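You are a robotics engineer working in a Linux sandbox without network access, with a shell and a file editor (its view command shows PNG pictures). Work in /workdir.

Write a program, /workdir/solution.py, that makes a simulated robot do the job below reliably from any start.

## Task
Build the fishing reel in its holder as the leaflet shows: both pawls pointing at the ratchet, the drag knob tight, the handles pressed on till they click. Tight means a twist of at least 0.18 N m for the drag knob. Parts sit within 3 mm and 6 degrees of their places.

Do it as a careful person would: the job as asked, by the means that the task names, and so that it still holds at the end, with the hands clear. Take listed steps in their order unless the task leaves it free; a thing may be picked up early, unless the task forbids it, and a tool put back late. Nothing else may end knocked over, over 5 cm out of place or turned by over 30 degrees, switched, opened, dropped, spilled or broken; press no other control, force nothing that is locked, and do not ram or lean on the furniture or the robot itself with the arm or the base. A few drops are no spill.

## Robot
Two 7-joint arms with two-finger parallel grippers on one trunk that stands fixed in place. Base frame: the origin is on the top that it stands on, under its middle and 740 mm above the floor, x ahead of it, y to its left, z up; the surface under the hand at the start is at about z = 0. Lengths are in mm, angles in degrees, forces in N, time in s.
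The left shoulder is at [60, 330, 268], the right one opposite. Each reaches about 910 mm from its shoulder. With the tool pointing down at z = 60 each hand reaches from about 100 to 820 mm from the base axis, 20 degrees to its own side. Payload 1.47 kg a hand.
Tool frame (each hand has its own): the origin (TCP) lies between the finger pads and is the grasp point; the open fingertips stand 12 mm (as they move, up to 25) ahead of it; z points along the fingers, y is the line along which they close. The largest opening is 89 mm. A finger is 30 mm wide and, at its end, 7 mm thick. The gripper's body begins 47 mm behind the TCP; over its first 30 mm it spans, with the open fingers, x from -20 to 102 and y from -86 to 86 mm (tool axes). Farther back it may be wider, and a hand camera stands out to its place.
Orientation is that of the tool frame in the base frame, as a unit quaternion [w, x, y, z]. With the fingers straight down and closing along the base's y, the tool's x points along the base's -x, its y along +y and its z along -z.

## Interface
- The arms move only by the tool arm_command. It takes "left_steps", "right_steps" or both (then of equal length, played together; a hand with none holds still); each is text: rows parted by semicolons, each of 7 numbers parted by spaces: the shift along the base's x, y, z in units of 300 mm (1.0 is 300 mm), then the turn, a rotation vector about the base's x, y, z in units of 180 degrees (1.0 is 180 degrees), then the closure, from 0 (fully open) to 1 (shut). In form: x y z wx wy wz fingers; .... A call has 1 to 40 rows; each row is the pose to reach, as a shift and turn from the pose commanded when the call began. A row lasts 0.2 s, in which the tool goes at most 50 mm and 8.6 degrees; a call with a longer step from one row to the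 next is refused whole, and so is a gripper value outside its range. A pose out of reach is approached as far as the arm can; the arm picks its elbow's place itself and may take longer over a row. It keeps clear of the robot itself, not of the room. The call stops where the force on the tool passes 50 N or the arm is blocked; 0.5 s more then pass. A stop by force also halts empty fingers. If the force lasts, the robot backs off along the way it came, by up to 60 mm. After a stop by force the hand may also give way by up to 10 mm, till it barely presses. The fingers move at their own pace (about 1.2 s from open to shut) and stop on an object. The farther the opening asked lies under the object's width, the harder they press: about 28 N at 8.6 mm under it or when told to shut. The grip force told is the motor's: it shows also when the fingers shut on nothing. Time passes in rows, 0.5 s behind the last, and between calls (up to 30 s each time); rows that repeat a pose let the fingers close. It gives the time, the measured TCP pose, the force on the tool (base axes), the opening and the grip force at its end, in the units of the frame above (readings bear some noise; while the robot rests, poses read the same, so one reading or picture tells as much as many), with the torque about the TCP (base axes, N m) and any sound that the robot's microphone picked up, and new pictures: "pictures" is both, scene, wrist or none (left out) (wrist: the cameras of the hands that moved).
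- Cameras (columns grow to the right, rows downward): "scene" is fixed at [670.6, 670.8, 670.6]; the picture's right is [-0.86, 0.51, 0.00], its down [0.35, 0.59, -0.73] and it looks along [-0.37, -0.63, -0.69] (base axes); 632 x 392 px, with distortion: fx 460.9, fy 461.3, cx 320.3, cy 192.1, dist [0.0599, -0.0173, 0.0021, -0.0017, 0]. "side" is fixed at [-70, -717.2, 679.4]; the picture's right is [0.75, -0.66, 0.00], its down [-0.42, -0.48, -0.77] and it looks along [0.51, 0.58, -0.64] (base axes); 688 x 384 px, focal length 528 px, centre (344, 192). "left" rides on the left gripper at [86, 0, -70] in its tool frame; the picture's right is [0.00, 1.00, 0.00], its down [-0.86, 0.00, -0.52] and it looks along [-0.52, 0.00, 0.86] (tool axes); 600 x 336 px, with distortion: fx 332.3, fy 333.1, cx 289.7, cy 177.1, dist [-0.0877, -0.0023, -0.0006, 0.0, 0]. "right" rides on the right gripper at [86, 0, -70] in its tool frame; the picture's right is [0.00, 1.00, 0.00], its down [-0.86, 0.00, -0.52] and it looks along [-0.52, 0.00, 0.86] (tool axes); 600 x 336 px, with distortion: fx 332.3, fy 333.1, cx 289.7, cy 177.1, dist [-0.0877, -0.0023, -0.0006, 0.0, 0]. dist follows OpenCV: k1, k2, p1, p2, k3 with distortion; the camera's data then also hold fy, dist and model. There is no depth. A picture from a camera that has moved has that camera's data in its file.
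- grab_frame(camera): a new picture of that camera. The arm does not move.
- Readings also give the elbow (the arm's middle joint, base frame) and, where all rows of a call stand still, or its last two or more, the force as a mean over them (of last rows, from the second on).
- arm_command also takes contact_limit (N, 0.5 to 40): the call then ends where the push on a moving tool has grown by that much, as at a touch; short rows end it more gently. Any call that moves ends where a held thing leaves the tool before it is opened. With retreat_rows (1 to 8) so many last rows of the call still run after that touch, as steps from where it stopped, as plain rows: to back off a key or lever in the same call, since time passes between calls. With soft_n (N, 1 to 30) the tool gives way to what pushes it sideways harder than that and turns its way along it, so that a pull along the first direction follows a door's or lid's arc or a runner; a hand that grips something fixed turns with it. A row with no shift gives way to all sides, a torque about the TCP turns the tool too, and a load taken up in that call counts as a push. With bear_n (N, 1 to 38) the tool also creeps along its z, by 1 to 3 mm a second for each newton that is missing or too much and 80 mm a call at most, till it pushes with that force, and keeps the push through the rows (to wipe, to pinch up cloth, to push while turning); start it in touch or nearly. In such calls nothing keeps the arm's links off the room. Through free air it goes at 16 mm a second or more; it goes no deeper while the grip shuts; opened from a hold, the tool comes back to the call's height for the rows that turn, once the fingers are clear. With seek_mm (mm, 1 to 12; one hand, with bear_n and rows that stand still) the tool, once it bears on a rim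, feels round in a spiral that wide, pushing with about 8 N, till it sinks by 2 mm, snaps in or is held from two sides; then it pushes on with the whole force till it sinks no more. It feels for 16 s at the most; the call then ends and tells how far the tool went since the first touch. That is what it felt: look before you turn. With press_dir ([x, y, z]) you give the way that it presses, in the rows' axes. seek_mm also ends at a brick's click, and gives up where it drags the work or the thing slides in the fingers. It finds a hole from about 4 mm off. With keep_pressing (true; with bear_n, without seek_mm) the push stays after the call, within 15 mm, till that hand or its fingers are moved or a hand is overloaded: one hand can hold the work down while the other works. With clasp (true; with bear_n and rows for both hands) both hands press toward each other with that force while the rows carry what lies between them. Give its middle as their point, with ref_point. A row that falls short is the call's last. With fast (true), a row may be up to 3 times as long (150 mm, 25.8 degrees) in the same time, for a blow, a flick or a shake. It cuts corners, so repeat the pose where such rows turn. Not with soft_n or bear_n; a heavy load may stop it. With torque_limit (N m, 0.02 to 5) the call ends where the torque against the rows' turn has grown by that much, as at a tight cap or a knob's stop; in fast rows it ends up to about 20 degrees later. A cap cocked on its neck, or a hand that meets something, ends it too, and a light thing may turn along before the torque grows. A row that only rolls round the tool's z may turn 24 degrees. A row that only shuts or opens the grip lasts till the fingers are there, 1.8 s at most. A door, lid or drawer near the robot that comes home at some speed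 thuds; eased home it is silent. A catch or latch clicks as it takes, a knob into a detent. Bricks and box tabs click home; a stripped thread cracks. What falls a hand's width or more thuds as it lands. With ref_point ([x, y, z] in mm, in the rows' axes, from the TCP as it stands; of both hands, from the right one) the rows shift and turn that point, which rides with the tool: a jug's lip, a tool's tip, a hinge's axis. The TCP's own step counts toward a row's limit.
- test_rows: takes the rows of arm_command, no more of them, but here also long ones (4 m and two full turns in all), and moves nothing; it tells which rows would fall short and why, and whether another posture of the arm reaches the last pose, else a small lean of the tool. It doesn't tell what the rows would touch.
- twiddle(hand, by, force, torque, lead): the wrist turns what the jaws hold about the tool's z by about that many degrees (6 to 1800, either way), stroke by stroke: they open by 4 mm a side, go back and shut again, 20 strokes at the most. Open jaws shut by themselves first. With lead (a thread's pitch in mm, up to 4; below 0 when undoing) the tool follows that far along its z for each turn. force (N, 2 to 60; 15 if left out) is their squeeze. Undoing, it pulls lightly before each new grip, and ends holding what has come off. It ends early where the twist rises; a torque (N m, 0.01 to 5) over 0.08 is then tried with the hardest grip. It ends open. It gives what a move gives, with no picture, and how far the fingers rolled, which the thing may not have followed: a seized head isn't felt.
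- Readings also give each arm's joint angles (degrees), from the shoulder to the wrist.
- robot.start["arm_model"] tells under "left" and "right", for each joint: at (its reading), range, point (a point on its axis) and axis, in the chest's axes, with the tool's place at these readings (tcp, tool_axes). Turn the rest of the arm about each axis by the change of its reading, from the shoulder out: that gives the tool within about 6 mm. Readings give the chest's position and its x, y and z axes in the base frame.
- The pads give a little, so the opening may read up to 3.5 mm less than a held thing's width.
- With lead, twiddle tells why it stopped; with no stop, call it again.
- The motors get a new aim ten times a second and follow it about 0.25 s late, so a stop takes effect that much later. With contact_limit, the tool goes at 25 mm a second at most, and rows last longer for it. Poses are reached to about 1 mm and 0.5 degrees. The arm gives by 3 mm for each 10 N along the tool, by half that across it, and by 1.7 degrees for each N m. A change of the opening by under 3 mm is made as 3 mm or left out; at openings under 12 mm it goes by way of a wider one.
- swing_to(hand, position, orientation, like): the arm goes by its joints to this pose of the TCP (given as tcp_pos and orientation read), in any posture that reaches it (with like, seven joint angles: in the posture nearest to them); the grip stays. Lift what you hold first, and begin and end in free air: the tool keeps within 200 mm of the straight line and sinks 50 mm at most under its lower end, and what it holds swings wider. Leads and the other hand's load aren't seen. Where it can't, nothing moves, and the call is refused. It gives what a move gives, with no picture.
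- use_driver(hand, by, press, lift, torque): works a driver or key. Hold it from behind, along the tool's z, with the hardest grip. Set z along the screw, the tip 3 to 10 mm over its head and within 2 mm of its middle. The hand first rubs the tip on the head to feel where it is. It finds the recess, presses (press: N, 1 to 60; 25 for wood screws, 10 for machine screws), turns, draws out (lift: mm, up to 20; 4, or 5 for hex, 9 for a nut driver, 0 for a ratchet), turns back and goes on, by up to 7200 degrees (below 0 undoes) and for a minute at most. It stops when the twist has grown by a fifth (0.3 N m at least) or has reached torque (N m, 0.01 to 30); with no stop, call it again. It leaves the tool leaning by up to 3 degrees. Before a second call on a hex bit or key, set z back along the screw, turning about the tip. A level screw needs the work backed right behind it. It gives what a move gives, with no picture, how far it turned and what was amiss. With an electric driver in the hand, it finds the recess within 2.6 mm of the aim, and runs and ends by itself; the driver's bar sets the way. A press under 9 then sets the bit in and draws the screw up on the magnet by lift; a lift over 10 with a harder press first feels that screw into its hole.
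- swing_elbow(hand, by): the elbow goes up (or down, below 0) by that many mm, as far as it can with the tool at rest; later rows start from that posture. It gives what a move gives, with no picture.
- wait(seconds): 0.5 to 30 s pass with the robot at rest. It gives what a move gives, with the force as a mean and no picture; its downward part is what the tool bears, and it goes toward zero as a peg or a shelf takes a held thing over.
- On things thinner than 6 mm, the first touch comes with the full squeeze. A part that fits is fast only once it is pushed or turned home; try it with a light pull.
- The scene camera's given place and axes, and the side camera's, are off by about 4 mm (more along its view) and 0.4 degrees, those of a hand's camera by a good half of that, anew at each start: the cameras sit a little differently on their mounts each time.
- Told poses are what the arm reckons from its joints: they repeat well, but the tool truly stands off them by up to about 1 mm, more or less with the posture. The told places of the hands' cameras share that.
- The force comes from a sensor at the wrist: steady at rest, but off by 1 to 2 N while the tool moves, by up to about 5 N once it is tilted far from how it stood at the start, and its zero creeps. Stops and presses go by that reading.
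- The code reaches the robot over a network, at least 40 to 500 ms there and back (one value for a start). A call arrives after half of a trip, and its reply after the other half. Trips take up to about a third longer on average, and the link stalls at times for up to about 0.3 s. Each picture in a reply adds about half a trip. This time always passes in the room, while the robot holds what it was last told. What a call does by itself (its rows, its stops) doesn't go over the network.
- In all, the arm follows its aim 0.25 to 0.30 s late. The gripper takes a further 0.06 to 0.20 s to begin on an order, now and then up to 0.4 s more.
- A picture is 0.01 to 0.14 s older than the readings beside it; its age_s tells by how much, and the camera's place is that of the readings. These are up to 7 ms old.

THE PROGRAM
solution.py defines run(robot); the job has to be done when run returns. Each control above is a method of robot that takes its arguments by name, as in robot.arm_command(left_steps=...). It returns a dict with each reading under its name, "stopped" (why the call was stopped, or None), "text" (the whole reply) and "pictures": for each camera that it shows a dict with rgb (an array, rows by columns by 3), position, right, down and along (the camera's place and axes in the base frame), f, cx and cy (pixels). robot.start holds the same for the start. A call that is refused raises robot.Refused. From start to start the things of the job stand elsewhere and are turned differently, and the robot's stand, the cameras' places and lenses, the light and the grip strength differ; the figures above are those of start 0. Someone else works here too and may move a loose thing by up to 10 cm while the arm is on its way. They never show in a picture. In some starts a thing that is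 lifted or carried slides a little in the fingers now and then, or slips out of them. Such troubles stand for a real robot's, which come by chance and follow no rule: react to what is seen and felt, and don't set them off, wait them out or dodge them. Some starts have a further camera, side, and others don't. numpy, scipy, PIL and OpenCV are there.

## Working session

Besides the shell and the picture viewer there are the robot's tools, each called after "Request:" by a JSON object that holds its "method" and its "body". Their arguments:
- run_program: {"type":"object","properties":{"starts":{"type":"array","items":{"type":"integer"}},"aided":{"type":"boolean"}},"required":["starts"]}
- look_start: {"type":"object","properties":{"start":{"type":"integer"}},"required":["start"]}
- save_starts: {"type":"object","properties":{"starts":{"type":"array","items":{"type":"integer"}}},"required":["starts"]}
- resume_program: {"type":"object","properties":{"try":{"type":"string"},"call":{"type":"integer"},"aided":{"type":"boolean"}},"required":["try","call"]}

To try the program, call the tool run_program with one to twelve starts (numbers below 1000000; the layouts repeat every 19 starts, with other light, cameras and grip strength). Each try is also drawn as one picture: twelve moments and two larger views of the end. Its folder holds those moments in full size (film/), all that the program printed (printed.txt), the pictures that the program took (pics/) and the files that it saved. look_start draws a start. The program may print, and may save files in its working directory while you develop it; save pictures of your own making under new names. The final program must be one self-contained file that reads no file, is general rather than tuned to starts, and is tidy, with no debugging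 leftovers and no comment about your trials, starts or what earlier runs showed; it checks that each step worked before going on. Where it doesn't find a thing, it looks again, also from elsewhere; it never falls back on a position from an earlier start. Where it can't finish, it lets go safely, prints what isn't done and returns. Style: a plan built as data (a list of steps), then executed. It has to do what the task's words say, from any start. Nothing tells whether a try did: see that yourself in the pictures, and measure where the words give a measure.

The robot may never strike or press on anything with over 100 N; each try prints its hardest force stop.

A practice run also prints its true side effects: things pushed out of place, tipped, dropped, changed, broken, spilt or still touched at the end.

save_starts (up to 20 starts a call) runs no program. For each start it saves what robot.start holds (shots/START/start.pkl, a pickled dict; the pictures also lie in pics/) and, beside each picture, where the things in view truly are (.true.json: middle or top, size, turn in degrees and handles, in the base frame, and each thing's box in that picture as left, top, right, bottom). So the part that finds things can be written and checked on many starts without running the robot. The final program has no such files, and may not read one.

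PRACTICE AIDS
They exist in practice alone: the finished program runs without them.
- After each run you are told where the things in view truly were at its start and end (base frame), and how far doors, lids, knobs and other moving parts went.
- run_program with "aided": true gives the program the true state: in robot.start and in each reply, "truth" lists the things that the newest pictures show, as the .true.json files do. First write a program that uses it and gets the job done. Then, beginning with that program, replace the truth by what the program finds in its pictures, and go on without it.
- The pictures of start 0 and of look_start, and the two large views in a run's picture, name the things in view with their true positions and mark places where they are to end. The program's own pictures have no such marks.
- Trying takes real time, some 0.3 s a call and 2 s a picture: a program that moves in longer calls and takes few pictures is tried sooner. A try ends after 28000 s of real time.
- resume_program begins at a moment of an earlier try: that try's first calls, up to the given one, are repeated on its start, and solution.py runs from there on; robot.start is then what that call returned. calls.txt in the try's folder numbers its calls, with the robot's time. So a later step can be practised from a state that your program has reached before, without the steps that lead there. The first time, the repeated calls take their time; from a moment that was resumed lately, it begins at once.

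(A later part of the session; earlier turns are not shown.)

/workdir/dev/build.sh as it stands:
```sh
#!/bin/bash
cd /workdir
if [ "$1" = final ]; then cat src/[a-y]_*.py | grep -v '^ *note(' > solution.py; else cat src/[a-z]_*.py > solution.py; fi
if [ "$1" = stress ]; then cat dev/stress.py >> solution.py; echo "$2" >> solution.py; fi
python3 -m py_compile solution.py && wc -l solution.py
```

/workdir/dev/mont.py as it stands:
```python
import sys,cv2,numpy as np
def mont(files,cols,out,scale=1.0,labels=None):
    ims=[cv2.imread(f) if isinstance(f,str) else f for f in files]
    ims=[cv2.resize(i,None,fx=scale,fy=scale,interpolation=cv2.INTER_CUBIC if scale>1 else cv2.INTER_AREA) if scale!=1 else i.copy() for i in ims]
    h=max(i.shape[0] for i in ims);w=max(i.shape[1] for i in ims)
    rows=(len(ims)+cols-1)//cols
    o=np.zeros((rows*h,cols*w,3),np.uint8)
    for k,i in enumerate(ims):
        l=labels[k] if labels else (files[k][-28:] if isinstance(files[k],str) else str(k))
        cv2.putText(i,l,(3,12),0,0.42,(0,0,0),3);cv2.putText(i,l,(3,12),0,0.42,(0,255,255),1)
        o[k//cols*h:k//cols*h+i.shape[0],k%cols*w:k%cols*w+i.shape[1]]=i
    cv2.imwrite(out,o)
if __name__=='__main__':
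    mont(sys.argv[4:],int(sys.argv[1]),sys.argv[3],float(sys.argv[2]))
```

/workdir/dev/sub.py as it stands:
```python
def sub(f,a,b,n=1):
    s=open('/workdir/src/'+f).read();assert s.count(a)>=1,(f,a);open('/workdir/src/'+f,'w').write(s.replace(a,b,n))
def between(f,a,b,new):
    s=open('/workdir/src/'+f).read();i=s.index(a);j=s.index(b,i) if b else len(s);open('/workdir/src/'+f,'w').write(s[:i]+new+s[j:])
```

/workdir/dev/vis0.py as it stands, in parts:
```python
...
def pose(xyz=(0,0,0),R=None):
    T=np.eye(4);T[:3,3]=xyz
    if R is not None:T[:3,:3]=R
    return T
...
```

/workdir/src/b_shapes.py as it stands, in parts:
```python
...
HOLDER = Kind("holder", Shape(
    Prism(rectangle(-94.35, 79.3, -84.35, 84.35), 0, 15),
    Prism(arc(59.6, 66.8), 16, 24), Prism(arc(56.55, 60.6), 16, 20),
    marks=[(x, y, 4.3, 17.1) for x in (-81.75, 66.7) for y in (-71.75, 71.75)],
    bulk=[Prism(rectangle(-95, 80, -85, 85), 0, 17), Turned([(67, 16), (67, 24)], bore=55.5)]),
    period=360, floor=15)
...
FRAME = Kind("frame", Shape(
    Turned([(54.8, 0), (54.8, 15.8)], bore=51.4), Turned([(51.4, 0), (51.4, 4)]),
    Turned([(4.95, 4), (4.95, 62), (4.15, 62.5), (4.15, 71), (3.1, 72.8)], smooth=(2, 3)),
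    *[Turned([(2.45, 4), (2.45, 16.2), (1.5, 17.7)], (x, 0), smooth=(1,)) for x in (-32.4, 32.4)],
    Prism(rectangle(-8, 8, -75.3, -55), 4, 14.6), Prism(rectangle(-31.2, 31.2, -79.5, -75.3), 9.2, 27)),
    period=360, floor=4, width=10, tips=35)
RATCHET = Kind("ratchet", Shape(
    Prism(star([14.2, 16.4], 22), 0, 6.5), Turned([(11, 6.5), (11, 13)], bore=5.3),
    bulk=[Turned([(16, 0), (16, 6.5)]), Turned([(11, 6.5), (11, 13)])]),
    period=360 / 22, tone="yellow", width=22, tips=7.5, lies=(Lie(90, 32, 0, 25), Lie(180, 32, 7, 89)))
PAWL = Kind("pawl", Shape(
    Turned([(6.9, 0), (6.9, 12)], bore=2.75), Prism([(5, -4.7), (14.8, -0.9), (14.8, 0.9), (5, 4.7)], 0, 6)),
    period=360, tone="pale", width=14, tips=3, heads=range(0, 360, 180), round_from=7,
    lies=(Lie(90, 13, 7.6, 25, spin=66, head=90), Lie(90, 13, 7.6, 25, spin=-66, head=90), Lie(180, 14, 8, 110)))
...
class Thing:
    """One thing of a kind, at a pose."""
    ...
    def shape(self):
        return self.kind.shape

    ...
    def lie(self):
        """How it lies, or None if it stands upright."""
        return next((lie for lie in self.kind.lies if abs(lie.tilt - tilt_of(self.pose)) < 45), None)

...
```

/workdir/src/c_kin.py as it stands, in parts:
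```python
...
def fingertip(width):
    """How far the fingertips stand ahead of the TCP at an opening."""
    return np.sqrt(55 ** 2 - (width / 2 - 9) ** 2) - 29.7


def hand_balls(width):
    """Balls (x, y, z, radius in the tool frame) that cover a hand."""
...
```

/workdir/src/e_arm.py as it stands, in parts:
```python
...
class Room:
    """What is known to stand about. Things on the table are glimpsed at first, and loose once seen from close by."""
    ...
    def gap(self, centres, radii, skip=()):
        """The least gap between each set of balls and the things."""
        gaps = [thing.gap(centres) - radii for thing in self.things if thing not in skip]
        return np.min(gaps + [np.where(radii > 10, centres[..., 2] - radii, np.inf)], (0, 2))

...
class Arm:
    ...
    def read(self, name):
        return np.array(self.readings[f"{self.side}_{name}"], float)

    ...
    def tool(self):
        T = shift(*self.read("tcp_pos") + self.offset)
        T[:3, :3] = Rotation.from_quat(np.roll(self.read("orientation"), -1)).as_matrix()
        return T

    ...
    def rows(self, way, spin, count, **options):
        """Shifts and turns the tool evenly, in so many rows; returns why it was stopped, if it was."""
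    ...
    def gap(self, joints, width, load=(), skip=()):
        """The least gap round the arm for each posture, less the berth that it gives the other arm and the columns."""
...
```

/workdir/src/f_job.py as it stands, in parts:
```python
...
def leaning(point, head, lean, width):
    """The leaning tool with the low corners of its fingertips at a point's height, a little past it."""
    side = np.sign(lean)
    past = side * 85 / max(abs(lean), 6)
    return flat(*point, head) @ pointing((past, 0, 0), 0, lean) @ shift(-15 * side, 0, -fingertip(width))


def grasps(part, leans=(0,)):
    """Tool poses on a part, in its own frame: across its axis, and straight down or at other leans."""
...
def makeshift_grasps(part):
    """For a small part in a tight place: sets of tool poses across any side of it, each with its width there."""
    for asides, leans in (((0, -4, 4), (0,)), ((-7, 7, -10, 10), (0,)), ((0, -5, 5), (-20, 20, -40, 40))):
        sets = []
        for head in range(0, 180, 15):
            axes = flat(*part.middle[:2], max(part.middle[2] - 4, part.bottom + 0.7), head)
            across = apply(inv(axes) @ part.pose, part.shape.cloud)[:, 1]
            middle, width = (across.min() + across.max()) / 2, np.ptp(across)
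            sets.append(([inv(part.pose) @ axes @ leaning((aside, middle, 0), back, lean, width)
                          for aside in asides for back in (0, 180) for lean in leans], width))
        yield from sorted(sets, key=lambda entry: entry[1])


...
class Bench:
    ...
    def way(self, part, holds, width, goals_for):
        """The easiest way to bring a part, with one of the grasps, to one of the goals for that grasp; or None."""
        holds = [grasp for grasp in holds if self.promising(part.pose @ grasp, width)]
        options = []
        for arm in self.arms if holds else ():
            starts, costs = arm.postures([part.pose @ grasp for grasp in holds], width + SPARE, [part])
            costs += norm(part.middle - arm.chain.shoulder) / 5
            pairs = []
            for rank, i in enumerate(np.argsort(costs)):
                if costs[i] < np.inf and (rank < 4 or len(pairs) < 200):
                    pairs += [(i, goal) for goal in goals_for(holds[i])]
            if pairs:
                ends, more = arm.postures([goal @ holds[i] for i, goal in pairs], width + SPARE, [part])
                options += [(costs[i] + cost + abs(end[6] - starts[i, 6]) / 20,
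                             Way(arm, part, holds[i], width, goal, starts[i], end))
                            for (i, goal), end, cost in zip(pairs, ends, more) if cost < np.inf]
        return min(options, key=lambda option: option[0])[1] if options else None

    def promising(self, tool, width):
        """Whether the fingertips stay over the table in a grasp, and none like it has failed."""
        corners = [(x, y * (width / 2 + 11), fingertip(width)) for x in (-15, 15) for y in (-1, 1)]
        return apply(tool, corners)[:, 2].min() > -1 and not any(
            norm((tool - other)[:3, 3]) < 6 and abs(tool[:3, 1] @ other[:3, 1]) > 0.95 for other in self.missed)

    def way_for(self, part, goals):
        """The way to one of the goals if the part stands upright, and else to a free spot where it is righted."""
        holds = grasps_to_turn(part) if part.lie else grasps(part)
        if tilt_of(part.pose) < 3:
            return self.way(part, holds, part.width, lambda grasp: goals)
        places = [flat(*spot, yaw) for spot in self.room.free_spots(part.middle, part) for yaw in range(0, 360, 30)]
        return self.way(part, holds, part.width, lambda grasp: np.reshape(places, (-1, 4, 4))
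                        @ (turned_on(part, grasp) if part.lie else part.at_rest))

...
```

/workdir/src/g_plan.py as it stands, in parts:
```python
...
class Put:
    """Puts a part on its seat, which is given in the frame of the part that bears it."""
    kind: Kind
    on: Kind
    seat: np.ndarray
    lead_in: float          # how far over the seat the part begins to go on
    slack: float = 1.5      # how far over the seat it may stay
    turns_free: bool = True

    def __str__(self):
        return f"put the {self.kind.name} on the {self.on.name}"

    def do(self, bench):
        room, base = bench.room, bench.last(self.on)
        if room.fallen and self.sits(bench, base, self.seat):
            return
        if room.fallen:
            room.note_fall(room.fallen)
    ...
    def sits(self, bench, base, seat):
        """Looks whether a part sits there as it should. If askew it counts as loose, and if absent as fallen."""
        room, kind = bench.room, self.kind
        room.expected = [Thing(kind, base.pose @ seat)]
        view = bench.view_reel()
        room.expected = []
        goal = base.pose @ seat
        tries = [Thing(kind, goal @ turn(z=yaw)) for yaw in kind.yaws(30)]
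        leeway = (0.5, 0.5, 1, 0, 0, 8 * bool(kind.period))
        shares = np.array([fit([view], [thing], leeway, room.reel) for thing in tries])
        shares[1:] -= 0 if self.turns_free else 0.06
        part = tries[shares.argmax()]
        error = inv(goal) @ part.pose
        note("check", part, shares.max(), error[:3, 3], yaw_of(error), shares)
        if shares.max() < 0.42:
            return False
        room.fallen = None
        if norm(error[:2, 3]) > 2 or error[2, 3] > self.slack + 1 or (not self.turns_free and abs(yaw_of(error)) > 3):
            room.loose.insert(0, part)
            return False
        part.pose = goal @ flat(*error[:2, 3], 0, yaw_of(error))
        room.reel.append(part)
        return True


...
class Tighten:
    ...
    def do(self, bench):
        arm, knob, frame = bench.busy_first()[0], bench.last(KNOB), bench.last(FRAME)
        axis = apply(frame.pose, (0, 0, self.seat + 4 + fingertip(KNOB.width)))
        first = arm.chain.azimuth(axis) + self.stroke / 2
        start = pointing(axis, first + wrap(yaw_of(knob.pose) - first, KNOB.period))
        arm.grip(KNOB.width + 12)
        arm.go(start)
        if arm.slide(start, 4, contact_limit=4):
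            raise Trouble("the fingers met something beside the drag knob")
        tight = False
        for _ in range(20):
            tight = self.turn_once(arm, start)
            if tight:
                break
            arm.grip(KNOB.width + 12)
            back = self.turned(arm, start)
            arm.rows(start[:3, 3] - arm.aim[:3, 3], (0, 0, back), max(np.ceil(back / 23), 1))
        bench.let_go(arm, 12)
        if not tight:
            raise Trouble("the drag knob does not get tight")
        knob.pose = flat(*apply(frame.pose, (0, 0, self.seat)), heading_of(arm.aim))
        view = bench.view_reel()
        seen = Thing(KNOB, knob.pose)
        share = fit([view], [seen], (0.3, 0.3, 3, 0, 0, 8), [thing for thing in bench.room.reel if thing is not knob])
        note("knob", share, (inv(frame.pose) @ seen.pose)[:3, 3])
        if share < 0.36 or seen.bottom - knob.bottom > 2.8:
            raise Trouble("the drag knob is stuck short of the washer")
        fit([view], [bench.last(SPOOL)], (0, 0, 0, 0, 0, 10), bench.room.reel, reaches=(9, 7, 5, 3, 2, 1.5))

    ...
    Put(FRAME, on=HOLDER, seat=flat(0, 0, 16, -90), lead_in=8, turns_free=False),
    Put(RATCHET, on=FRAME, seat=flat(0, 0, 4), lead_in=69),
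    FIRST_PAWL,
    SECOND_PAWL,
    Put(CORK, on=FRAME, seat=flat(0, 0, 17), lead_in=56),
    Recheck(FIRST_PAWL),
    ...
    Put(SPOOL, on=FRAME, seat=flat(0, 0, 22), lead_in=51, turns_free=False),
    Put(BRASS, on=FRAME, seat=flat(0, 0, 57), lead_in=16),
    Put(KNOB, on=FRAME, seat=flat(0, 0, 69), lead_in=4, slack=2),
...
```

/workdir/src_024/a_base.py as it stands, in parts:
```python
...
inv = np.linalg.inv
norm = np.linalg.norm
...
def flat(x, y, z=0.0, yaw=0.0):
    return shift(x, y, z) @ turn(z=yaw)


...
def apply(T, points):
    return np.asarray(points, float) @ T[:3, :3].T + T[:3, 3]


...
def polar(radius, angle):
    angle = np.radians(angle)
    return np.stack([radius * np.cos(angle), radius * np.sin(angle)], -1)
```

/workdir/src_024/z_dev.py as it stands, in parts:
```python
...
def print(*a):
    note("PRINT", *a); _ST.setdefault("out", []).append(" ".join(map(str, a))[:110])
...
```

```bash
cd /workdir; cat dev/sub.py; cat dev/stress.py; cat > /tmp/e1.py <<'E'
exec(open('dev/sub.py').read())
sub('src/g_plan.py','''            if tight:
                break
''','''            if tight:
                arm.rows((0, 0, 0), (0, 0, 3), 2)
                break
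''')
sub('src/g_plan.py','''    turns_free: bool = True
''','''    turns_free: bool = True
    shows: float = 0.45     # the share of its edges that shows, at the least, when it is there
''')
sub('src/g_plan.py','if shares.max() < 0.42:','if shares.max() < self.shows:')
sub('src/g_plan.py','seat=flat(0, 0, 4), lead_in=69)','seat=flat(0, 0, 4), lead_in=69, shows=0.3)')
sub('src/g_plan.py','seat=flat(0, 0, 17), lead_in=56)','seat=flat(0, 0, 17), lead_in=56, shows=0.55)')
sub('src/g_plan.py','seat=flat(0, 0, 57), lead_in=16)','seat=flat(0, 0, 57), lead_in=16, shows=0.54)')
sub('src/f_job.py','''        holds = [grasp for grasp in holds if self.promising(part.pose @ grasp, width)]
''','''        holds = [grasp for grasp in holds if self.promising(part, part.pose @ grasp, width)]
''')
between('src/f_job.py','    def promising(','    def way_for(','''    def promising(self, part, tool, width):
        """Whether the fingers shut on that part alone in a grasp, over the table, and none like it has failed."""
        corners = [(x, y * (width / 2 + 11), fingertip(width)) for x in (-15, 15) for y in (-1, 1)]
        balls = hand_balls(width - 2)
        return (apply(tool, corners)[:, 2].min() > -1
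                and self.room.gap(apply(tool, balls[None, :, :3]), balls[:, 3], [part])[0] > -0.5
                and not any(norm((tool - other)[:3, 3]) < 6 and abs(tool[:3, 1] @ other[:3, 1]) > 0.95
                            for other in self.missed))

''')
E
python3 /tmp/e1.py; sed -n '/def promising/,/def way_for/p' src/f_job.py; cat dev/t5.py; grep -E "gripped|pick look|tracked|PRINT" runs/027_start79/log.txt | head -30 | cut -c1-200
```

```text
def sub(f,a,b,n=1):
    s=open('/workdir/src/'+f).read();assert s.count(a)>=1,(f,a);open('/workdir/src/'+f,'w').write(s.replace(a,b,n))
def between(f,a,b,new):
    s=open('/workdir/src/'+f).read();i=s.index(a);j=s.index(b,i) if b else len(s);open('/workdir/src/'+f,'w').write(s[:i]+new+s[j:])


# practice only: lets parts fall on purpose
_RNG = np.random.default_rng(); _ARM = {"u": None, "n": {}}
_pick, _swing, _lower = Bench.pick, Arm.swing, Put.lower
def _pick2(self, way):
    _pick(self, way); k = way.part.kind.name; _ARM["u"] = None
    if _ARM["n"].get(k, 0) < QUOTA.get(k, 0) and _RNG.random() < CHANCE:
        _ARM["u"] = _RNG.choice([_RNG.uniform(.1, 1), _RNG.uniform(.8, 1), 2], p=[.5, .35, .15])
def _drop(arm, way):
    k = arm.load.kind.name; _ARM["n"][k] = _ARM["n"].get(k, 0) + 1; _ARM["u"] = None
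    note("DROP", k, arm.load.middle, way)
    arm.opening = arm.read("width") + 8; load, arm.load = arm.load, None
    arm.rows(way, (0, 0, 0), 3); arm.grip(0); arm.load = load; arm.take_reply(arm.readings)
def _swing2(self, joints, pose=None, splits=4):
    u = _ARM["u"]
    if self.load and u is not None and u <= 1 and pose is not None:
        s = self.read("joint angles"); T = self.chain.forward(np.array([s + max(u - .12, 0) * (joints - s), s + u * (joints - s)]))[0]
        _swing(self, s + max(u - .12, 0) * (joints - s), None, 3); d = (T[1] - T[0])[:3, 3]
        _drop(self, d * min(1, 70 / (norm(d) + 1e-6)))
    _swing(self, joints, pose, splits)
def _lower2(self, bench, arm, base, seat):
    if _ARM["u"] == 2: _drop(arm, np.array([0, 0, -2.]))
    _lower(self, bench, arm, base, seat)
Bench.pick, Arm.swing, Put.lower = _pick2, _swing2, _lower2
    def promising(self, tool, width):
        """Whether the fingertips stay over the table in a grasp, and none like it has failed."""
        corners = [(x, y * (width / 2 + 11), fingertip(width)) for x in (-15, 15) for y in (-1, 1)]
        return apply(tool, corners)[:, 2].min() > -1 and not any(
            norm((tool - other)[:3, 3]) < 6 and abs(tool[:3, 1] @ other[:3, 1]) > 0.95 for other in self.missed)

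    def way_for(self, part, goals):
exec(open('dev/common.py').read())
def note(*a): pass
import os;DBG=os.environ.get('DBG')
K={'reel frame':FRAME,'brass ratchet':RATCHET,'steel pawl':PAWL,'cork washer':CORK,'reel spool':SPOOL,'brass washer':BRASS,'drag knob':KNOB,'reel handle':HANDLE,'peg board':BOARD,'fishing reel leaflet':LEAFLET}
for k in map(int,sys.argv[1:]):
    run=[r for r in sorted(glob.glob('runs/02[0-5]_*')) if int(r.split('start')[1])%19==k and '021' not in r][-1].split('/')[1];S=load(run);T={}
    for fn in glob.glob(f'shots/{k}/pics/*.true.json'):
        for t in json.load(open(fn))['things']: T[(t['name'],tuple(t['centre']))]=t
    class R: start=pickle.load(open(f'shots/{k}/start.pkl','rb'))
    b=Bench(R);room=b.room;V=[mkview(s) for s in S[:10]]
    for v in V: v.leave_out(room.body)
    c=room.chart=Chart(V)
    room.reel=[c.search(HOLDER,[flat(350,0)],250)[0]];room.furniture=[c.search(LEAFLET,[flat(620,0,0,y) for y in range(-24,25,2)],120)[0],Thing(WALL,shift(c.far_edge))]
    for t in T.values():
        kd=K.get(t['name'])
        if kd in(None,LEAFLET): continue
        P=flat(*t['centre'][:2],t['foot_top_z'][0] if not t['tilt'] else 0,t['yaw'])
        if kd is FRAME: P=P@shift(0,14)
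        if kd is PAWL: P=P@shift(-4)
        if t['tilt']: P=P@list(HANDLE.rests(True))[1][0]
        room.loose.append(Thing(kd,P))
    out=[];t0=time.time()
    for st in PLAN:
        if not isinstance(st,Put): continue
        p=([t for t in room.loose if t.kind is st.kind] or [None])[0]
        if not p: out.append('?');room.reel.append(Thing(st.kind,b.last(st.on).pose@st.seat));continue
        base=b.last(st.on)
        goals=[base.pose@st.seat@turn(z=y) for y in range(0,360,15 if st.turns_free else st.kind.period)]
        w=b.way_for(p,goals);tag=''
        if not w:
            try: w=b.way_aside(p,goals);tag='ASIDE'
            except Trouble: out.append(f'{st.kind.name} NONE {p.middle}');room.reel.append(Thing(st.kind,goals[0]));continue
        a=w.arm;rs=[]
        for j0,j1 in((a.parked,w.start),(w.start,w.end)):
            b.readings[a.side+'_joint angles']=j0;a.opening=p.kind.width+8
            try: rs.append(str(len(a.route(j1))))
            except Trouble:
                rs.append('X')
                if DBG:
                    print(k,st.kind.name,p.middle,np.round(j0),np.round(j1),a.gap(np.array([j0,j1]),a.opening))
                    for n in a.stops_by(j0):
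                        for f in a.stops_by(j1):
                            stops=n+f+[j1];path=np.vstack([np.linspace(x,y,30) for x,y in zip([j0]+stops,stops)]);g=a.gap(path,a.opening);i=g.argmin()
                            cc,r=a.chain.balls(path[i][None],a.opening);w_=min(((t.gap(cc[:,5:])-r[5:]).min(),t.kind.name,int((t.gap(cc[:,5:])-r[5:]).argmin())+5) for t in room.things)
                            print('   ',len(n),len(f),i,g.min().round(),w_[0].round(),w_[1:],path[i].round())
        out.append(f'{st.kind.name[:3]}:{w.arm.side[0]}{"F"*int(abs(w.start[4])>110)}{oddness(w.start):.0f}/{"F"*int(abs(w.end[4])>110)}{oddness(w.end):.0f}r{"".join(rs)}{tag+("%.0f"%(180-tilt_of(p.pose@w.grasp)) if tag else "")}');room.loose.remove(p);room.reel.append(Thing(st.kind,goals[0]))
    print(k,round(c.far_edge),' '.join(out),round(time.time()-t0))
 141.8 #22 c95 pick look frame[217.34 108.10 0.00 y-29.9 t0.0] 0.76
 145.2 #23 c98 pick look frame[217.34 108.08 0.00 y-29.9 t0.0] 0.78
 150.6 #23 c101 gripped 9.9 10 0.91 [-0.4  0.7  0.5] [217.90 108.07 59.46 y59.9 t179.7]
 194.4 #30 c130 pick look ratchet[371.81 184.37 0.00 y3.3 t0.0] 0.56
 198.9 #31 c133 pick look ratchet[371.75 184.46 0.00 y3.2 t0.0] 0.53
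 204.2 #31 c136 gripped 20.5 22 0.53 [0.5 0.3 0.1] [371.45 184.13 32.58 y93.3 t179.8]
 211.6 #32 c143 PRINT put the ratchet on the frame: the ratchet slipped out of the fingers
 240.7 #35 c155 tracked ratchet[381.06 129.25 0.00 y8.3 t0.0] 0.32
 259.9 #36 c159 pick look ratchet[380.97 129.16 0.00 y9.5 t0.0] 0.55
 264.4 #37 c162 pick look ratchet[381.12 128.90 0.00 y8.1 t0.0] 0.52
 269.3 #37 c165 gripped 20.8 22 0.20 [0.5 0.1 0.2] [381.28 129.00 32.69 y83.4 t179.9]
 304.4 #42 c188 pick look pawl[367.91 259.34 0.00 y-131.0 t0.0] 0.71
 309.1 #43 c191 pick look pawl[367.90 259.45 0.00 y-131.2 t0.0] 0.72
 314.0 #43 c194 gripped 13.9 14 0.72 [-0.1  0.1  0.1] [367.87 259.03 28.75 y49.0 t179.8]
 322.6 #44 c201 PRINT put the pawl on the frame: the pawl slipped out of the fingers
 354.3 #47 c213 tracked pawl[385.94 -77.56 28.17 y-38.1 t90.0] 0.42
 384.0 #48 c219 pick look pawl[386.80 -79.23 28.17 y-36.4 t90.0] 0.71
 387.9 #49 c222 pick look pawl[387.72 -80.16 28.17 y-33.1 t90.0] 0.62
 392.9 #49 c225 gripped 0.0 14.76 0.93 [0.9 0.3 2.7] [402.33 -80.10 54.27 y-25.0 t140.0]
 394.1 #49 c226 PRINT put the pawl on the frame: the pawl is not in the fingers as it should be
 424.7 #52 c239 tracked pawl[380.96 -84.20 29.25 y-37.4 t97.1] 0.52
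 450.6 #53 c243 pick look pawl[380.39 -83.00 28.38 y-40.3 t91.7] 0.92
 454.5 #54 c246 pick look pawl[380.80 -83.29 28.38 y-40.1 t91.7] 0.71
 458.1 #54 c248 PRINT put the pawl on the frame: the fingers met something beside the pawl
 492.5 #57 c261 tracked pawl[380.59 -82.60 27.16 y-40.4 t90.0] 0.68
 515.3 #58 c265 pick look pawl[381.14 -82.70 27.16 y-39.9 t90.0] 0.68
 519.3 #59 c268 pick look pawl[380.92 -82.57 27.16 y-39.1 t90.0] 0.78
 528.6 #59 c271 gripped 17.2 17.69 0.44 [-3.9  0.5  0.3] [382.96 -78.00 47.74 y106.4 t179.7]
 536.1 #60 c278 PRINT put the pawl on the frame: the pawl slipped out of the fingers
 568.2 #63 c290 tracked pawl[324.89 -218.70 14.73 y-115.8 t85.3] 0.44Traceback (most recent call last):
  File "/tmp/e1.py", line 2, in <module>
    sub('src/g_plan.py','''            if tight:
    ~~~^^^^^^^^^^^^^^^^^^^^^^^^^^^^^^^^^^^^^^^^^
                    break
                    ^^^^^
    ...<2 lines>...
                    break
                    ^^^^^
    ''')
    ^^^^
  File "<string>", line 2, in sub
FileNotFoundError: [Errno 2] No such file or directory: '/workdir/src/src/g_plan.py'
```

```bash
cd /workdir; sed -i "s#'src/#'#" /tmp/e1.py; python3 /tmp/e1.py; dev/build.sh; cat > dev/t41.py <<'E'
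exec(open('dev/common.py').read())
def note(*a): pass
rng=np.random.default_rng(1)
fr=Thing(FRAME,flat(0,0,16,-90)); ho=Thing(HOLDER,flat(0,0,0))
class B: pass
def mk(asets,part):
    for asides, leans in asets:
        for head in range(0, 180, 15):
            axes = flat(*part.middle[:2], max(part.middle[2] - 4, part.bottom + 0.7), head)
            across = apply(inv(axes) @ part.pose, part.shape.cloud)[:, 1]
            middle, width = (across.min() + across.max()) / 2, np.ptp(across)
            yield [axes @ leaning((aside, middle, 0), back, lean, width) for aside in asides for back in (0, 180) for lean in leans], width
def ok(room,part,tools,width,spare):
    tools=np.array(tools); good=np.ones(len(tools),bool)
    for w,lim in((width+spare,0),(width-2,-.5)):
        b=hand_balls(w); c=b[:,:3]@tools[:,:3,:3].transpose(0,2,1)+tools[:,None,:3,3]
        good&=room.gap(c,b[:,3],[part])>lim
    return good.any()
base=(((0,-4,4),(0,)),((-7,7,-10,10),(0,)),((0,-5,5),(-20,20,-40,40)))
V={'now':(base,8),'12':(base+(((-12,12),(0,)),),8),'12,s5':(base+(((-12,12),(0,)),),5),'12+lean':(base+(((-12,12),(0,)),((-9,9),(-20,20,-40,40))),8),'13,s4':(base+(((-11.5,11.5,-13,13),(0,)),),4)}
res={k:[] for k in V}; rad=[]; lie=[]
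rests=list(PAWL.rests(True))
while len(rad)<150:
    room=Room(); room.body=[]; room.reel=[ho,fr,Thing(RATCHET,fr.pose@flat(0,0,4))]
    if rng.random()<.5: room.reel.append(Thing(PAWL,fr.pose@flat(32.4,0,4,180)))
    i=rng.choice(4,p=[.3,.2,.2,.3]); r=52*np.sqrt(rng.random()); 
    p=Thing(PAWL,flat(*polar(r,rng.uniform(0,360)),20,rng.uniform(0,360))@rests[i][0])
    pts=apply(p.pose,p.shape.cloud); pts=pts[pts[:,2]>21]
    if norm(pts[:,:2],axis=1).max()>51.4 or min(t.gap(np.vstack([pts,p.middle])).min() for t in room.reel[1:])<-.2 or norm(p.middle[:2]-(0,32.4))<8 or norm(p.middle[:2]+(0,32.4))<8: continue
    rad.append(r); lie.append(i)
    for k,(a,s) in V.items():
        res[k].append(any(ok(room,p,t,w,s) for t,w in mk(a,p)) or ok(room,p,[p.pose@g for g in grasps(p,(0,-15,15,-25,25,-35,35))],p.width,s))
rad=np.array(rad); lie=np.array(lie)
for k in V: R=np.array(res[k]); print(k,R.mean().round(2),[R[(rad>a)&(rad<=a+10)].mean().round(2) for a in(18,28,38)],[R[lie==i].mean().round(2) for i in range(4)])
E
timeout 500 python3 dev/t41.py
```

```text
1927 solution.py
now 0.79 [np.float64(0.87), np.float64(0.85), np.float64(0.68)] [np.float64(1.0), np.float64(0.64), np.float64(0.86), np.float64(0.62)]
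12 0.79 [np.float64(0.87), np.float64(0.85), np.float64(0.68)] [np.float64(1.0), np.float64(0.64), np.float64(0.86), np.float64(0.62)]
12,s5 0.85 [np.float64(0.87), np.float64(0.93), np.float64(0.77)] [np.float64(0.96), np.float64(0.86), np.float64(0.86), np.float64(0.74)]
12+lean 0.85 [np.float64(0.9), np.float64(0.87), np.float64(0.79)] [np.float64(1.0), np.float64(0.68), np.float64(0.86), np.float64(0.76)]
13,s4 0.87 [np.float64(0.9), np.float64(0.93), np.float64(0.79)] [np.float64(0.98), np.float64(0.86), np.float64(0.86), np.float64(0.76)]
```

```bash
cd /workdir; cat > /tmp/e2.py <<'E'
exec(open('dev/sub.py').read())
sub('f_job.py','''    for asides, leans in (((0, -4, 4), (0,)), ((-7, 7, -10, 10), (0,)), ((0, -5, 5), (-20, 20, -40, 40))):
''','''    slants = (-20, 20, -40, 40)
    for asides, leans in (((0, -4, 4), (0,)), ((-7, 7, -10, 10), (0,)), ((0, -5, 5), slants), ((-9, 9), slants)):
''')
E
python3 /tmp/e2.py; dev/build.sh; timeout 550 python3 dev/t5.py 0 3 7 10 14 18 | cut -c1-220
```

```text
1928 solution.py
0 778 fra:l19/0r11 rat:l0/0r11 paw:l0/46r11 paw:l0/0r11 cor:l0/0r11 spo:rF75/0r11 bra:l0/0r11 dra:r0/0r11 han:rF36/1r12 han:r86/1r11 4
3 775 fra:l1/0r11 rat:l0/0r11 paw:l0/0r11 paw:l0/35r11 cor:l0/0r11 spo:r0/0r11 bra:l0/0r11 dra:r0/0r11 han:rF124/6r11ASIDE0 han:r106/2r11 7
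7 775 fra:l26/0r11 rat:l0/0r11 paw:l2/0r11 paw:l0/0r11 cor:l0/0r11 spo:r0/0r11 bra:l0/0r11 dra:r0/0r11 han:rF127/0r11ASIDE0 han:r151/0r11 7
10 770 fra:l0/0r11 rat:l0/0r11 paw:lF49/19r11ASIDE15 paw:l0/0r11 cor:l0/0r11 spo:r0/0r12 bra:l0/0r11 dra:r0/0r11 han:rF118/0r22 han:r98/1r11 6
14 728 fra:l24/0r11 rat:l16/0r11 paw:lF83/0r11 paw:l43/2r11ASIDE25 cor:l0/0r11 spo:r0/0r11 bra:l0/0r11 dra:r0/0r11 han:rF82/1r22 han:r111/1r11 6
18 775 fra:r0/0r11 rat:l9/0r11 paw:l4/0r11 paw:l0/16r11 cor:l0/0r11 spo:rF82/0r12 bra:l0/0r11 dra:r0/0r11 han:l2/5r12 han:rF119/0r12 4
```

Request:
{"method": "run_program", "body": {"starts": [83,84,85,86,87,88,89,90,91,92,93,94]}}

```text
start 83: the program ran to its end; ended at 1325 s after 746 calls; force stops 0; side effects: none; picture: runs/028_start83/film.png
truly, at the start (base frame, mm): reel frame middle [146.0, 88.0, 37.0], turned 63.0 degrees; brass ratchet middle [310.0, 150.0, 7.0], turned 44.0 degrees; steel pawl middle [284.0, 94.0, 6.0], turned -105.0 degrees; steel pawl middle [551.0, 278.0, 6.0], turned -79.0 degrees; cork washer middle [463.0, 185.0, 23.0], turned -83.0 degrees; reel spool middle [496.0, -185.0, 19.0], turned -8.0 degrees; brass washer middle [472.0, 116.0, 22.0], turned -83.0 degrees; drag knob middle [379.0, -239.0, 8.0], turned 112.0 degrees; reel handle middle [205.0, -230.0, 8.0], turned -149.0 degrees; reel handle middle [391.0, -405.0, 8.0], turned -154.0 degrees; peg board middle [467.0, 150.0, 12.0], turned -83.0 degrees; fishing reel leaflet middle [669.0, -50.0, 133.0], turned -90.0 degrees
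truly, at the end (base frame, mm): reel frame middle [360.0, -49.0, 53.0], turned -90.0 degrees; brass ratchet middle [374.0, -50.0, 26.0], turned 32.0 degrees; steel pawl middle [374.0, -78.0, 26.0], turned 90.0 degrees; steel pawl middle [374.0, -21.0, 26.0], turned -89.0 degrees; cork washer middle [375.0, -49.0, 35.0], turned -135.0 degrees; reel spool middle [374.0, -49.0, 56.0], turned 90.0 degrees; brass washer middle [374.0, -49.0, 75.0], turned -105.0 degrees; drag knob middle [374.0, -49.0, 85.0], turned 122.0 degrees; reel handle middle [375.0, -89.0, 76.0], turned 17.0 degrees; reel handle middle [374.0, -9.0, 76.0], turned 82.0 degrees
put the pawl on the frame: the pawl does not sit as it should
put the pawl on the frame: the pawl does not sit as it should
put the pawl on the frame: the pawl slipped out of the fingers
put the handle on the spool: the handle slipped out of the fingers
The reel is built.

start 84: the program ran to its end; ended at 1054 s after 612 calls; force stops 0; side effects: none; picture: runs/028_start84/film.png
truly, at the start (base frame, mm): reel frame middle [223.0, 82.0, 37.0], turned -157.0 degrees; brass ratchet middle [284.0, 317.0, 7.0], turned 57.0 degrees; steel pawl middle [210.0, 264.0, 6.0], turned 163.0 degrees; steel pawl middle [479.0, 118.0, 6.0], turned 108.0 degrees; cork washer middle [363.0, 112.0, 23.0], turned -70.0 degrees; reel spool middle [207.0, -401.0, 19.0], turned 33.0 degrees; brass washer middle [387.0, 46.0, 22.0], turned -70.0 degrees; drag knob middle [450.0, -259.0, 8.0], turned -18.0 degrees; reel handle middle [354.0, -271.0, 13.0], turned -80.0 degrees; reel handle middle [374.0, -435.0, 8.0], turned -2.0 degrees; fishing reel leaflet middle [600.0, -165.0, 133.0], turned -87.0 degrees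; peg board middle [375.0, 79.0, 12.0], turned -70.0 degrees
truly, at the end (base frame, mm): reel frame middle [310.0, -101.0, 53.0], turned -89.0 degrees; brass ratchet middle [325.0, -101.0, 26.0], turned 17.0 degrees; steel pawl middle [324.0, -73.0, 26.0], turned -89.0 degrees; steel pawl middle [325.0, -130.0, 26.0], turned 90.0 degrees; cork washer middle [325.0, -101.0, 35.0], turned -89.0 degrees; reel spool middle [325.0, -101.0, 56.0], turned -90.0 degrees; brass washer middle [325.0, -102.0, 75.0], turned -90.0 degrees; drag knob middle [324.0, -101.0, 85.0], turned 3.0 degrees; reel handle middle [325.0, -141.0, 76.0], turned -50.0 degrees; reel handle middle [324.0, -61.0, 76.0], turned -70.0 degrees
put the handle on the spool: the handle is no longer where it was
The reel is built.

start 85: the program ran to its end; ended at 1107 s after 672 calls; force stops 0; side effects: none; picture: runs/028_start85/film.png
truly, at the start (base frame, mm): reel frame middle [441.0, 348.0, 37.0], turned 144.0 degrees; brass ratchet middle [45.0, 229.0, 7.0], turned 145.0 degrees; steel pawl middle [151.0, 216.0, 6.0], turned -29.0 degrees; steel pawl middle [231.0, 219.0, 6.0], turned 111.0 degrees; cork washer middle [308.0, 183.0, 23.0], turned -58.0 degrees; reel spool middle [249.0, -280.0, 19.0], turned -100.0 degrees; brass washer middle [345.0, 124.0, 22.0], turned -58.0 degrees; drag knob middle [367.0, -251.0, 8.0], turned 36.0 degrees; reel handle middle [72.0, -214.0, 8.0], turned -27.0 degrees; reel handle middle [362.0, -341.0, 8.0], turned 74.0 degrees; fishing reel leaflet middle [541.0, -39.0, 133.0], turned -87.0 degrees; peg board middle [326.0, 154.0, 12.0], turned -58.0 degrees; fishing bobber middle [565.0, 510.0, 15.0], turned -90.0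 degrees
truly, at the end (base frame, mm): reel frame middle [261.0, -51.0, 53.0], turned -90.0 degrees; brass ratchet middle [276.0, -51.0, 26.0], turned -139.0 degrees; cork washer middle [275.0, -51.0, 35.0], turned -90.0 degrees; reel spool middle [275.0, -52.0, 56.0], turned 91.0 degrees; brass washer middle [275.0, -51.0, 75.0], turned -90.0 degrees; drag knob middle [275.0, -51.0, 85.0], turned 64.0 degrees; reel handle middle [275.0, -12.0, 76.0], turned -134.0 degrees; reel handle middle [276.0, -92.0, 76.0], turned -1.0 degrees
put the pawl on the frame: the arm cannot go there: it found no way there; nothing moved
The reel is built.

start 86: the program ran to its end; ended at 1009 s after 662 calls; force stops 0; side effects: none; picture: runs/028_start86/film.png
truly, at the start (base frame, mm): reel frame middle [332.0, 156.0, 37.0], turned 58.0 degrees; brass ratchet middle [356.0, 357.0, 7.0], turned -164.0 degrees; steel pawl middle [188.0, 308.0, 6.0], turned -60.0 degrees; steel pawl middle [464.0, 313.0, 6.0], turned 22.0 degrees; cork washer middle [463.0, 201.0, 23.0], turned -90.0 degrees; reel spool middle [579.0, -347.0, 19.0], turned 150.0 degrees; brass washer middle [463.0, 131.0, 22.0], turned -90.0 degrees; drag knob middle [415.0, -198.0, 8.0], turned 62.0 degrees; reel handle middle [295.0, -348.0, 8.0], turned -138.0 degrees; reel handle middle [436.0, -276.0, 8.0], turned 56.0 degrees; fishing reel leaflet middle [642.0, -36.0, 133.0], turned -96.0 degrees; peg board middle [463.0, 166.0, 12.0], turned -90.0 degrees
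truly, at the end (base frame, mm): reel frame middle [362.0, -51.0, 53.0], turned -90.0 degrees; brass ratchet middle [376.0, -50.0, 26.0], turned 130.0 degrees; steel pawl middle [375.0, -22.0, 26.0], turned -91.0 degrees; steel pawl middle [376.0, -80.0, 26.0], turned 90.0 degrees; cork washer middle [375.0, -51.0, 35.0], turned -120.0 degrees; reel spool middle [376.0, -51.0, 56.0], turned -90.0 degrees; brass washer middle [376.0, -50.0, 75.0], turned -120.0 degrees; drag knob middle [376.0, -51.0, 85.0], turned 78.0 degrees; reel handle middle [376.0, -11.0, 76.0], turned -148.0 degrees; reel handle middle [376.0, -91.0, 76.0], turned 44.0 degrees
put the ratchet on the frame: the ratchet slipped out of the fingers
put the pawl on the frame: the arm cannot go there: it found no way there; nothing moved
put the pawl on the frame: the pawl does not sit as it should
The reel is built.

start 87: the program ran to its end; ended at 1007 s after 608 calls; force stops 0; side effects: none; picture: runs/028_start87/film.png
truly, at the start (base frame, mm): reel frame middle [190.0, 70.0, 37.0], turned -96.0 degrees; brass ratchet middle [288.0, 196.0, 7.0], turned 167.0 degrees; steel pawl middle [409.0, 229.0, 6.0], turned 135.0 degrees; steel pawl middle [580.0, 100.0, 6.0], turned 163.0 degrees; cork washer middle [396.0, 74.0, 23.0], turned -103.0 degrees; reel spool middle [377.0, -517.0, 19.0], turned -111.0 degrees; brass washer middle [380.0, 6.0, 22.0], turned -103.0 degrees; drag knob middle [468.0, -275.0, 8.0], turned -113.0 degrees; reel handle middle [415.0, -306.0, 8.0], turned 140.0 degrees; reel handle middle [381.0, -417.0, 8.0], turned 159.0 degrees; fishing reel leaflet middle [653.0, -175.0, 133.0], turned -85.0 degrees; peg board middle [388.0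, 40.0, 12.0], turned -103.0 degrees; fishing bobber middle [665.0, 410.0, 15.0], turned -90.0 degrees
truly, at the end (base frame, mm): reel frame middle [360.0, -151.0, 53.0], turned -89.0 degrees; cork washer middle [375.0, -151.0, 35.0], turned -120.0 degrees; reel spool middle [375.0, -152.0, 56.0], turned -90.0 degrees; brass washer middle [375.0, -151.0, 75.0], turned -122.0 degrees; drag knob middle [374.0, -151.0, 85.0], turned -100.0 degrees; reel handle middle [374.0, -192.0, 76.0], turned 36.0 degrees; reel handle middle [375.0, -112.0, 76.0], turned 64.0 degrees
put the pawl on the frame: the pawl is not in the fingers as it should be
The reel is built.

start 88: the program ran to its end; ended at 1216 s after 777 calls; force stops 0; side effects: none; picture: runs/028_start88/film.png
truly, at the start (base frame, mm): reel frame middle [148.0, 57.0, 37.0], turned 97.0 degrees; brass ratchet middle [354.0, 358.0, 7.0], turned 71.0 degrees; steel pawl middle [291.0, 243.0, 6.0], turned -37.0 degrees; steel pawl middle [318.0, 113.0, 6.0], turned 173.0 degrees; cork washer middle [493.0, 193.0, 23.0], turned -87.0 degrees; reel spool middle [164.0, -217.0, 19.0], turned -162.0 degrees; brass washer middle [497.0, 123.0, 22.0], turned -87.0 degrees; drag knob middle [445.0, -269.0, 8.0], turned 157.0 degrees; reel handle middle [288.0, -272.0, 8.0], turned 142.0 degrees; reel handle middle [374.0, -369.0, 8.0], turned -24.0 degrees; fishing reel leaflet middle [656.0, 9.0, 133.0], turned -93.0 degrees; peg board middle [495.0, 158.0, 12.0], turned -87.0 degrees
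truly, at the end (base frame, mm): reel frame middle [361.0, -51.0, 53.0], turned -90.0 degrees; brass ratchet middle [375.0, -52.0, 27.0], turned 18.0 degrees; steel pawl middle [375.0, -23.0, 26.0], turned -90.0 degrees; steel pawl middle [375.0, -80.0, 26.0], turned 90.0 degrees; cork washer middle [375.0, -52.0, 35.0], turned -120.0 degrees; reel spool middle [375.0, -52.0, 56.0], turned 91.0 degrees; brass washer middle [375.0, -52.0, 75.0], turned -105.0 degrees; drag knob middle [375.0, -51.0, 85.0], turned -177.0 degrees; reel handle middle [375.0, -92.0, 76.0], turned -45.0 degrees; reel handle middle [374.0, -12.0, 76.0], turned 82.0 degrees
put the handle on the spool: the handle slipped out of the fingers
put the handle on the spool: the handle slipped out of the fingers
put the handle on the spool: the arm cannot go there: it found no way there; nothing moved
The reel is built.

start 89: the program ran to its end; ended at 974 s after 598 calls; force stops 0; side effects: none; picture: runs/028_start89/film.png
truly, at the start (base frame, mm): reel frame middle [282.0, 121.0, 37.0], turned -172.0 degrees; brass ratchet middle [36.0, 153.0, 7.0], turned -26.0 degrees; steel pawl middle [269.0, 289.0, 6.0], turned -47.0 degrees; steel pawl middle [360.0, 294.0, 6.0], turned 147.0 degrees; cork washer middle [405.0, 163.0, 23.0], turned -72.0 degrees; reel spool middle [250.0, -283.0, 19.0], turned 43.0 degrees; brass washer middle [426.0, 96.0, 22.0], turned -72.0 degrees; drag knob middle [463.0, -148.0, 8.0], turned -36.0 degrees; reel handle middle [464.0, -285.0, 8.0], turned -158.0 degrees; reel handle middle [527.0, -409.0, 8.0], turned 64.0 degrees; peg board middle [416.0, 129.0, 12.0], turned -72.0 degrees; fishing reel leaflet middle [614.0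, -38.0, 133.0], turned -88.0 degrees; fishing bobber middle [665.0, 400.0, 15.0], turned -90.0 degrees; fishing bobber middle [615.0, 460.0, 15.0], turned -90.0 degrees
truly, at the end (base frame, mm): reel frame middle [310.0, -101.0, 53.0], turned -90.0 degrees; cork washer middle [325.0, -101.0, 35.0], turned -91.0 degrees; reel spool middle [325.0, -101.0, 56.0], turned -91.0 degrees; brass washer middle [324.0, -101.0, 75.0], turned -107.0 degrees; drag knob middle [324.0, -101.0, 85.0], turned -41.0 degrees; reel handle middle [324.0, -141.0, 76.0], turned 76.0 degrees; reel handle middle [325.0, -61.0, 76.0], turned 94.0 degrees
The reel is built.

start 90: the program ran to its end; ended at 1053 s after 637 calls; force stops 0; side effects: none; picture: runs/028_start90/film.png
truly, at the start (base frame, mm): reel frame middle [237.0, 174.0, 37.0], turned -104.0 degrees; brass ratchet middle [315.0, 358.0, 7.0], turned 4.0 degrees; steel pawl middle [239.0, 302.0, 6.0], turned -55.0 degrees; steel pawl middle [553.0, 286.0, 6.0], turned -174.0 degrees; cork washer middle [417.0, 236.0, 23.0], turned -92.0 degrees; reel spool middle [282.0, -161.0, 19.0], turned -153.0 degrees; brass washer middle [414.0, 166.0, 22.0], turned -92.0 degrees; drag knob middle [401.0, -172.0, 8.0], turned 179.0 degrees; reel handle middle [262.0, -318.0, 8.0], turned 100.0 degrees; reel handle middle [405.0, -365.0, 8.0], turned 73.0 degrees; fishing reel leaflet middle [573.0, 44.0, 133.0], turned -87.0 degrees; peg board middle [415.0, 201.0, 12.0], turned -92.0 degrees; fishing bobber middle [615.0, 560.0, 15.0], turned -90.0 degrees; fishing bobber middle [665.0, 500.0, 15.0], turned -90.0 degrees
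truly, at the end (base frame, mm): reel frame middle [310.0, -1.0, 53.0], turned -90.0 degrees; brass ratchet middle [324.0, -2.0, 26.0], turned -54.0 degrees; steel pawl middle [325.0, -30.0, 26.0], turned 90.0 degrees; steel pawl middle [324.0, 28.0, 26.0], turned -89.0 degrees; cork washer middle [324.0, -1.0, 35.0], turned -136.0 degrees; reel spool middle [324.0, -1.0, 56.0], turned -91.0 degrees; brass washer middle [325.0, -1.0, 75.0], turned -120.0 degrees; drag knob middle [324.0, -1.0, 85.0], turned -162.0 degrees; reel handle middle [325.0, 39.0, 76.0], turned 53.0 degrees; reel handle middle [324.0, -41.0, 76.0], turned 43.0 degrees
put the pawl on the frame: the pawl slipped out of the fingers
The reel is built.

start 91: the program ran to its end; ended at 1312 s after 774 calls; force stops 0; side effects: none; picture: runs/028_start91/film.png
truly, at the start (base frame, mm): reel frame middle [227.0, 169.0, 37.0], turned -65.0 degrees; brass ratchet middle [91.0, -78.0, 7.0], turned -94.0 degrees; steel pawl middle [326.0, 24.0, 6.0], turned -13.0 degrees; steel pawl middle [369.0, 154.0, 6.0], turned 72.0 degrees; cork washer middle [465.0, 65.0, 23.0], turned -94.0 degrees; reel spool middle [267.0, -496.0, 19.0], turned 41.0 degrees; brass washer middle [460.0, -5.0, 22.0], turned -94.0 degrees; drag knob middle [358.0, -373.0, 8.0], turned -173.0 degrees; reel handle middle [165.0, -253.0, 8.0], turned 3.0 degrees; reel handle middle [445.0, -415.0, 8.0], turned 146.0 degrees; peg board middle [463.0, 30.0, 12.0], turned -94.0 degrees; fishing reel leaflet middle [645.0, -88.0, 133.0], turned -92.0 degrees
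truly, at the end (base frame, mm): reel frame middle [360.0, -150.0, 53.0], turned -90.0 degrees; steel pawl middle [374.0, -179.0, 26.0], turned 90.0 degrees; cork washer middle [374.0, -150.0, 35.0], turned -121.0 degrees; reel spool middle [374.0, -150.0, 56.0], turned 90.0 degrees; brass washer middle [374.0, -150.0, 75.0], turned -107.0 degrees; drag knob middle [374.0, -150.0, 85.0], turned -147.0 degrees; reel handle middle [375.0, -110.0, 76.0], turned 55.0 degrees; reel handle middle [374.0, -190.0, 76.0], turned 26.0 degrees
put the ratchet on the frame: the ratchet is no longer where it was
put the ratchet on the frame: the ratchet slipped out of the fingers
The reel is built.

start 92: the program ran to its end; ended at 1090 s after 590 calls; force stops 0; side effects: none; picture: runs/028_start92/film.png
truly, at the start (base frame, mm): reel frame middle [299.0, 128.0, 37.0], turned 111.0 degrees; brass ratchet middle [146.0, 185.0, 7.0], turned 121.0 degrees; steel pawl middle [378.0, 243.0, 6.0], turned 2.0 degrees; steel pawl middle [311.0, 324.0, 6.0], turned 178.0 degrees; cork washer middle [543.0, 185.0, 23.0], turned -108.0 degrees; reel spool middle [268.0, -228.0, 19.0], turned -14.0 degrees; brass washer middle [522.0, 118.0, 22.0], turned -108.0 degrees; drag knob middle [387.0, -238.0, 8.0], turned -107.0 degrees; reel handle middle [158.0, -243.0, 8.0], turned -95.0 degrees; reel handle middle [245.0, -386.0, 8.0], turned -114.0 degrees; fishing reel leaflet middle [616.0, -161.0, 133.0], turned -87.0 degrees; peg board middle [532.0, 152.0, 12.0], turned -108.0 degrees
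truly, at the end (base frame, mm): reel frame middle [360.0, -49.0, 53.0], turned -91.0 degrees; brass ratchet middle [374.0, -49.0, 26.0], turned -77.0 degrees; steel pawl middle [374.0, -77.0, 26.0], turned 89.0 degrees; steel pawl middle [375.0, -20.0, 26.0], turned -90.0 degrees; cork washer middle [375.0, -48.0, 35.0], turned -136.0 degrees; reel spool middle [375.0, -48.0, 56.0], turned 90.0 degrees; brass washer middle [375.0, -48.0, 75.0], turned -136.0 degrees; drag knob middle [374.0, -49.0, 85.0], turned -88.0 degrees; reel handle middle [375.0, -88.0, 76.0], turned 43.0 degrees; reel handle middle [374.0, -8.0, 76.0], turned 38.0 degrees
The reel is built.

start 93: the program ran to its end; ended at 1119 s after 629 calls; force stops 0; side effects: none; picture: runs/028_start93/film.png
truly, at the start (base frame, mm): reel frame middle [210.0, 182.0, 37.0], turned -75.0 degrees; brass ratchet middle [345.0, 376.0, 7.0], turned 153.0 degrees; steel pawl middle [308.0, 299.0, 6.0], turned -96.0 degrees; steel pawl middle [502.0, 219.0, 6.0], turned -42.0 degrees; cork washer middle [404.0, 161.0, 23.0], turned -75.0 degrees; reel spool middle [379.0, -226.0, 19.0], turned -147.0 degrees; brass washer middle [422.0, 94.0, 22.0], turned -75.0 degrees; drag knob middle [509.0, -143.0, 8.0], turned -158.0 degrees; reel handle middle [374.0, -373.0, 8.0], turned -121.0 degrees; reel handle middle [548.0, -315.0, 8.0], turned -72.0 degrees; fishing reel leaflet middle [659.0, -54.0, 133.0], turned -89.0 degrees; peg board middle [413.0, 128.0, 12.0], turned -75.0 degrees
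truly, at the end (base frame, mm): reel frame middle [360.0, -51.0, 53.0], turned -90.0 degrees; brass ratchet middle [374.0, -52.0, 26.0], turned 77.0 degrees; steel pawl middle [374.0, -23.0, 26.0], turned -90.0 degrees; steel pawl middle [375.0, -79.0, 26.0], turned 89.0 degrees; cork washer middle [375.0, -51.0, 35.0], turned -91.0 degrees; reel spool middle [374.0, -51.0, 56.0], turned -90.0 degrees; brass washer middle [374.0, -51.0, 75.0], turned -92.0 degrees; drag knob middle [374.0, -51.0, 85.0], turned -147.0 degrees; reel handle middle [375.0, -11.0, 76.0], turned 60.0 degrees; reel handle middle [374.0, -91.0, 76.0], turned 90.0 degrees
put the pawl on the frame: the pawl is not in the fingers as it should be
put the handle on the spool: the fingers met something beside the handle
The reel is built.

start 94: the program ran to its end; ended at 1332 s after 694 calls; force stops 0; side effects: none; picture: runs/028_start94/film.png
truly, at the start (base frame, mm): reel frame middle [255.0, 257.0, 37.0], turned -63.0 degrees; brass ratchet middle [270.0, 490.0, 7.0], turned 96.0 degrees; steel pawl middle [323.0, 364.0, 6.0], turned -166.0 degrees; steel pawl middle [396.0, 453.0, 6.0], turned 171.0 degrees; cork washer middle [409.0, 251.0, 23.0], turned -92.0 degrees; reel spool middle [120.0, -142.0, 19.0], turned -103.0 degrees; brass washer middle [407.0, 181.0, 22.0], turned -92.0 degrees; drag knob middle [421.0, -130.0, 8.0], turned 58.0 degrees; reel handle middle [186.0, -234.0, 8.0], turned 102.0 degrees; reel handle middle [298.0, -301.0, 8.0], turned -131.0 degrees; fishing reel leaflet middle [645.0, 37.0, 133.0], turned -92.0 degrees; peg board middle [408.0, 216.0, 12.0], turned -92.0 degrees
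truly, at the end (base frame, mm): reel frame middle [362.0, 50.0, 53.0], turned -90.0 degrees; brass ratchet middle [376.0, 50.0, 26.0], turned 16.0 degrees; steel pawl middle [376.0, 21.0, 26.0], turned 90.0 degrees; steel pawl middle [375.0, 79.0, 26.0], turned -90.0 degrees; cork washer middle [376.0, 50.0, 35.0], turned -120.0 degrees; reel spool middle [376.0, 50.0, 56.0], turned -89.0 degrees; brass washer middle [376.0, 50.0, 75.0], turned -105.0 degrees; drag knob middle [376.0, 50.0, 85.0], turned 62.0 degrees; reel handle middle [377.0, 10.0, 76.0], turned -73.0 degrees; reel handle middle [376.0, 90.0, 76.0], turned 50.0 degrees
put the ratchet on the frame: the ratchet slipped out of the fingers
put the spool on the frame: the spool slipped out of the fingers
put the spool on the frame: the spool slipped out of the fingers
The reel is built.
```

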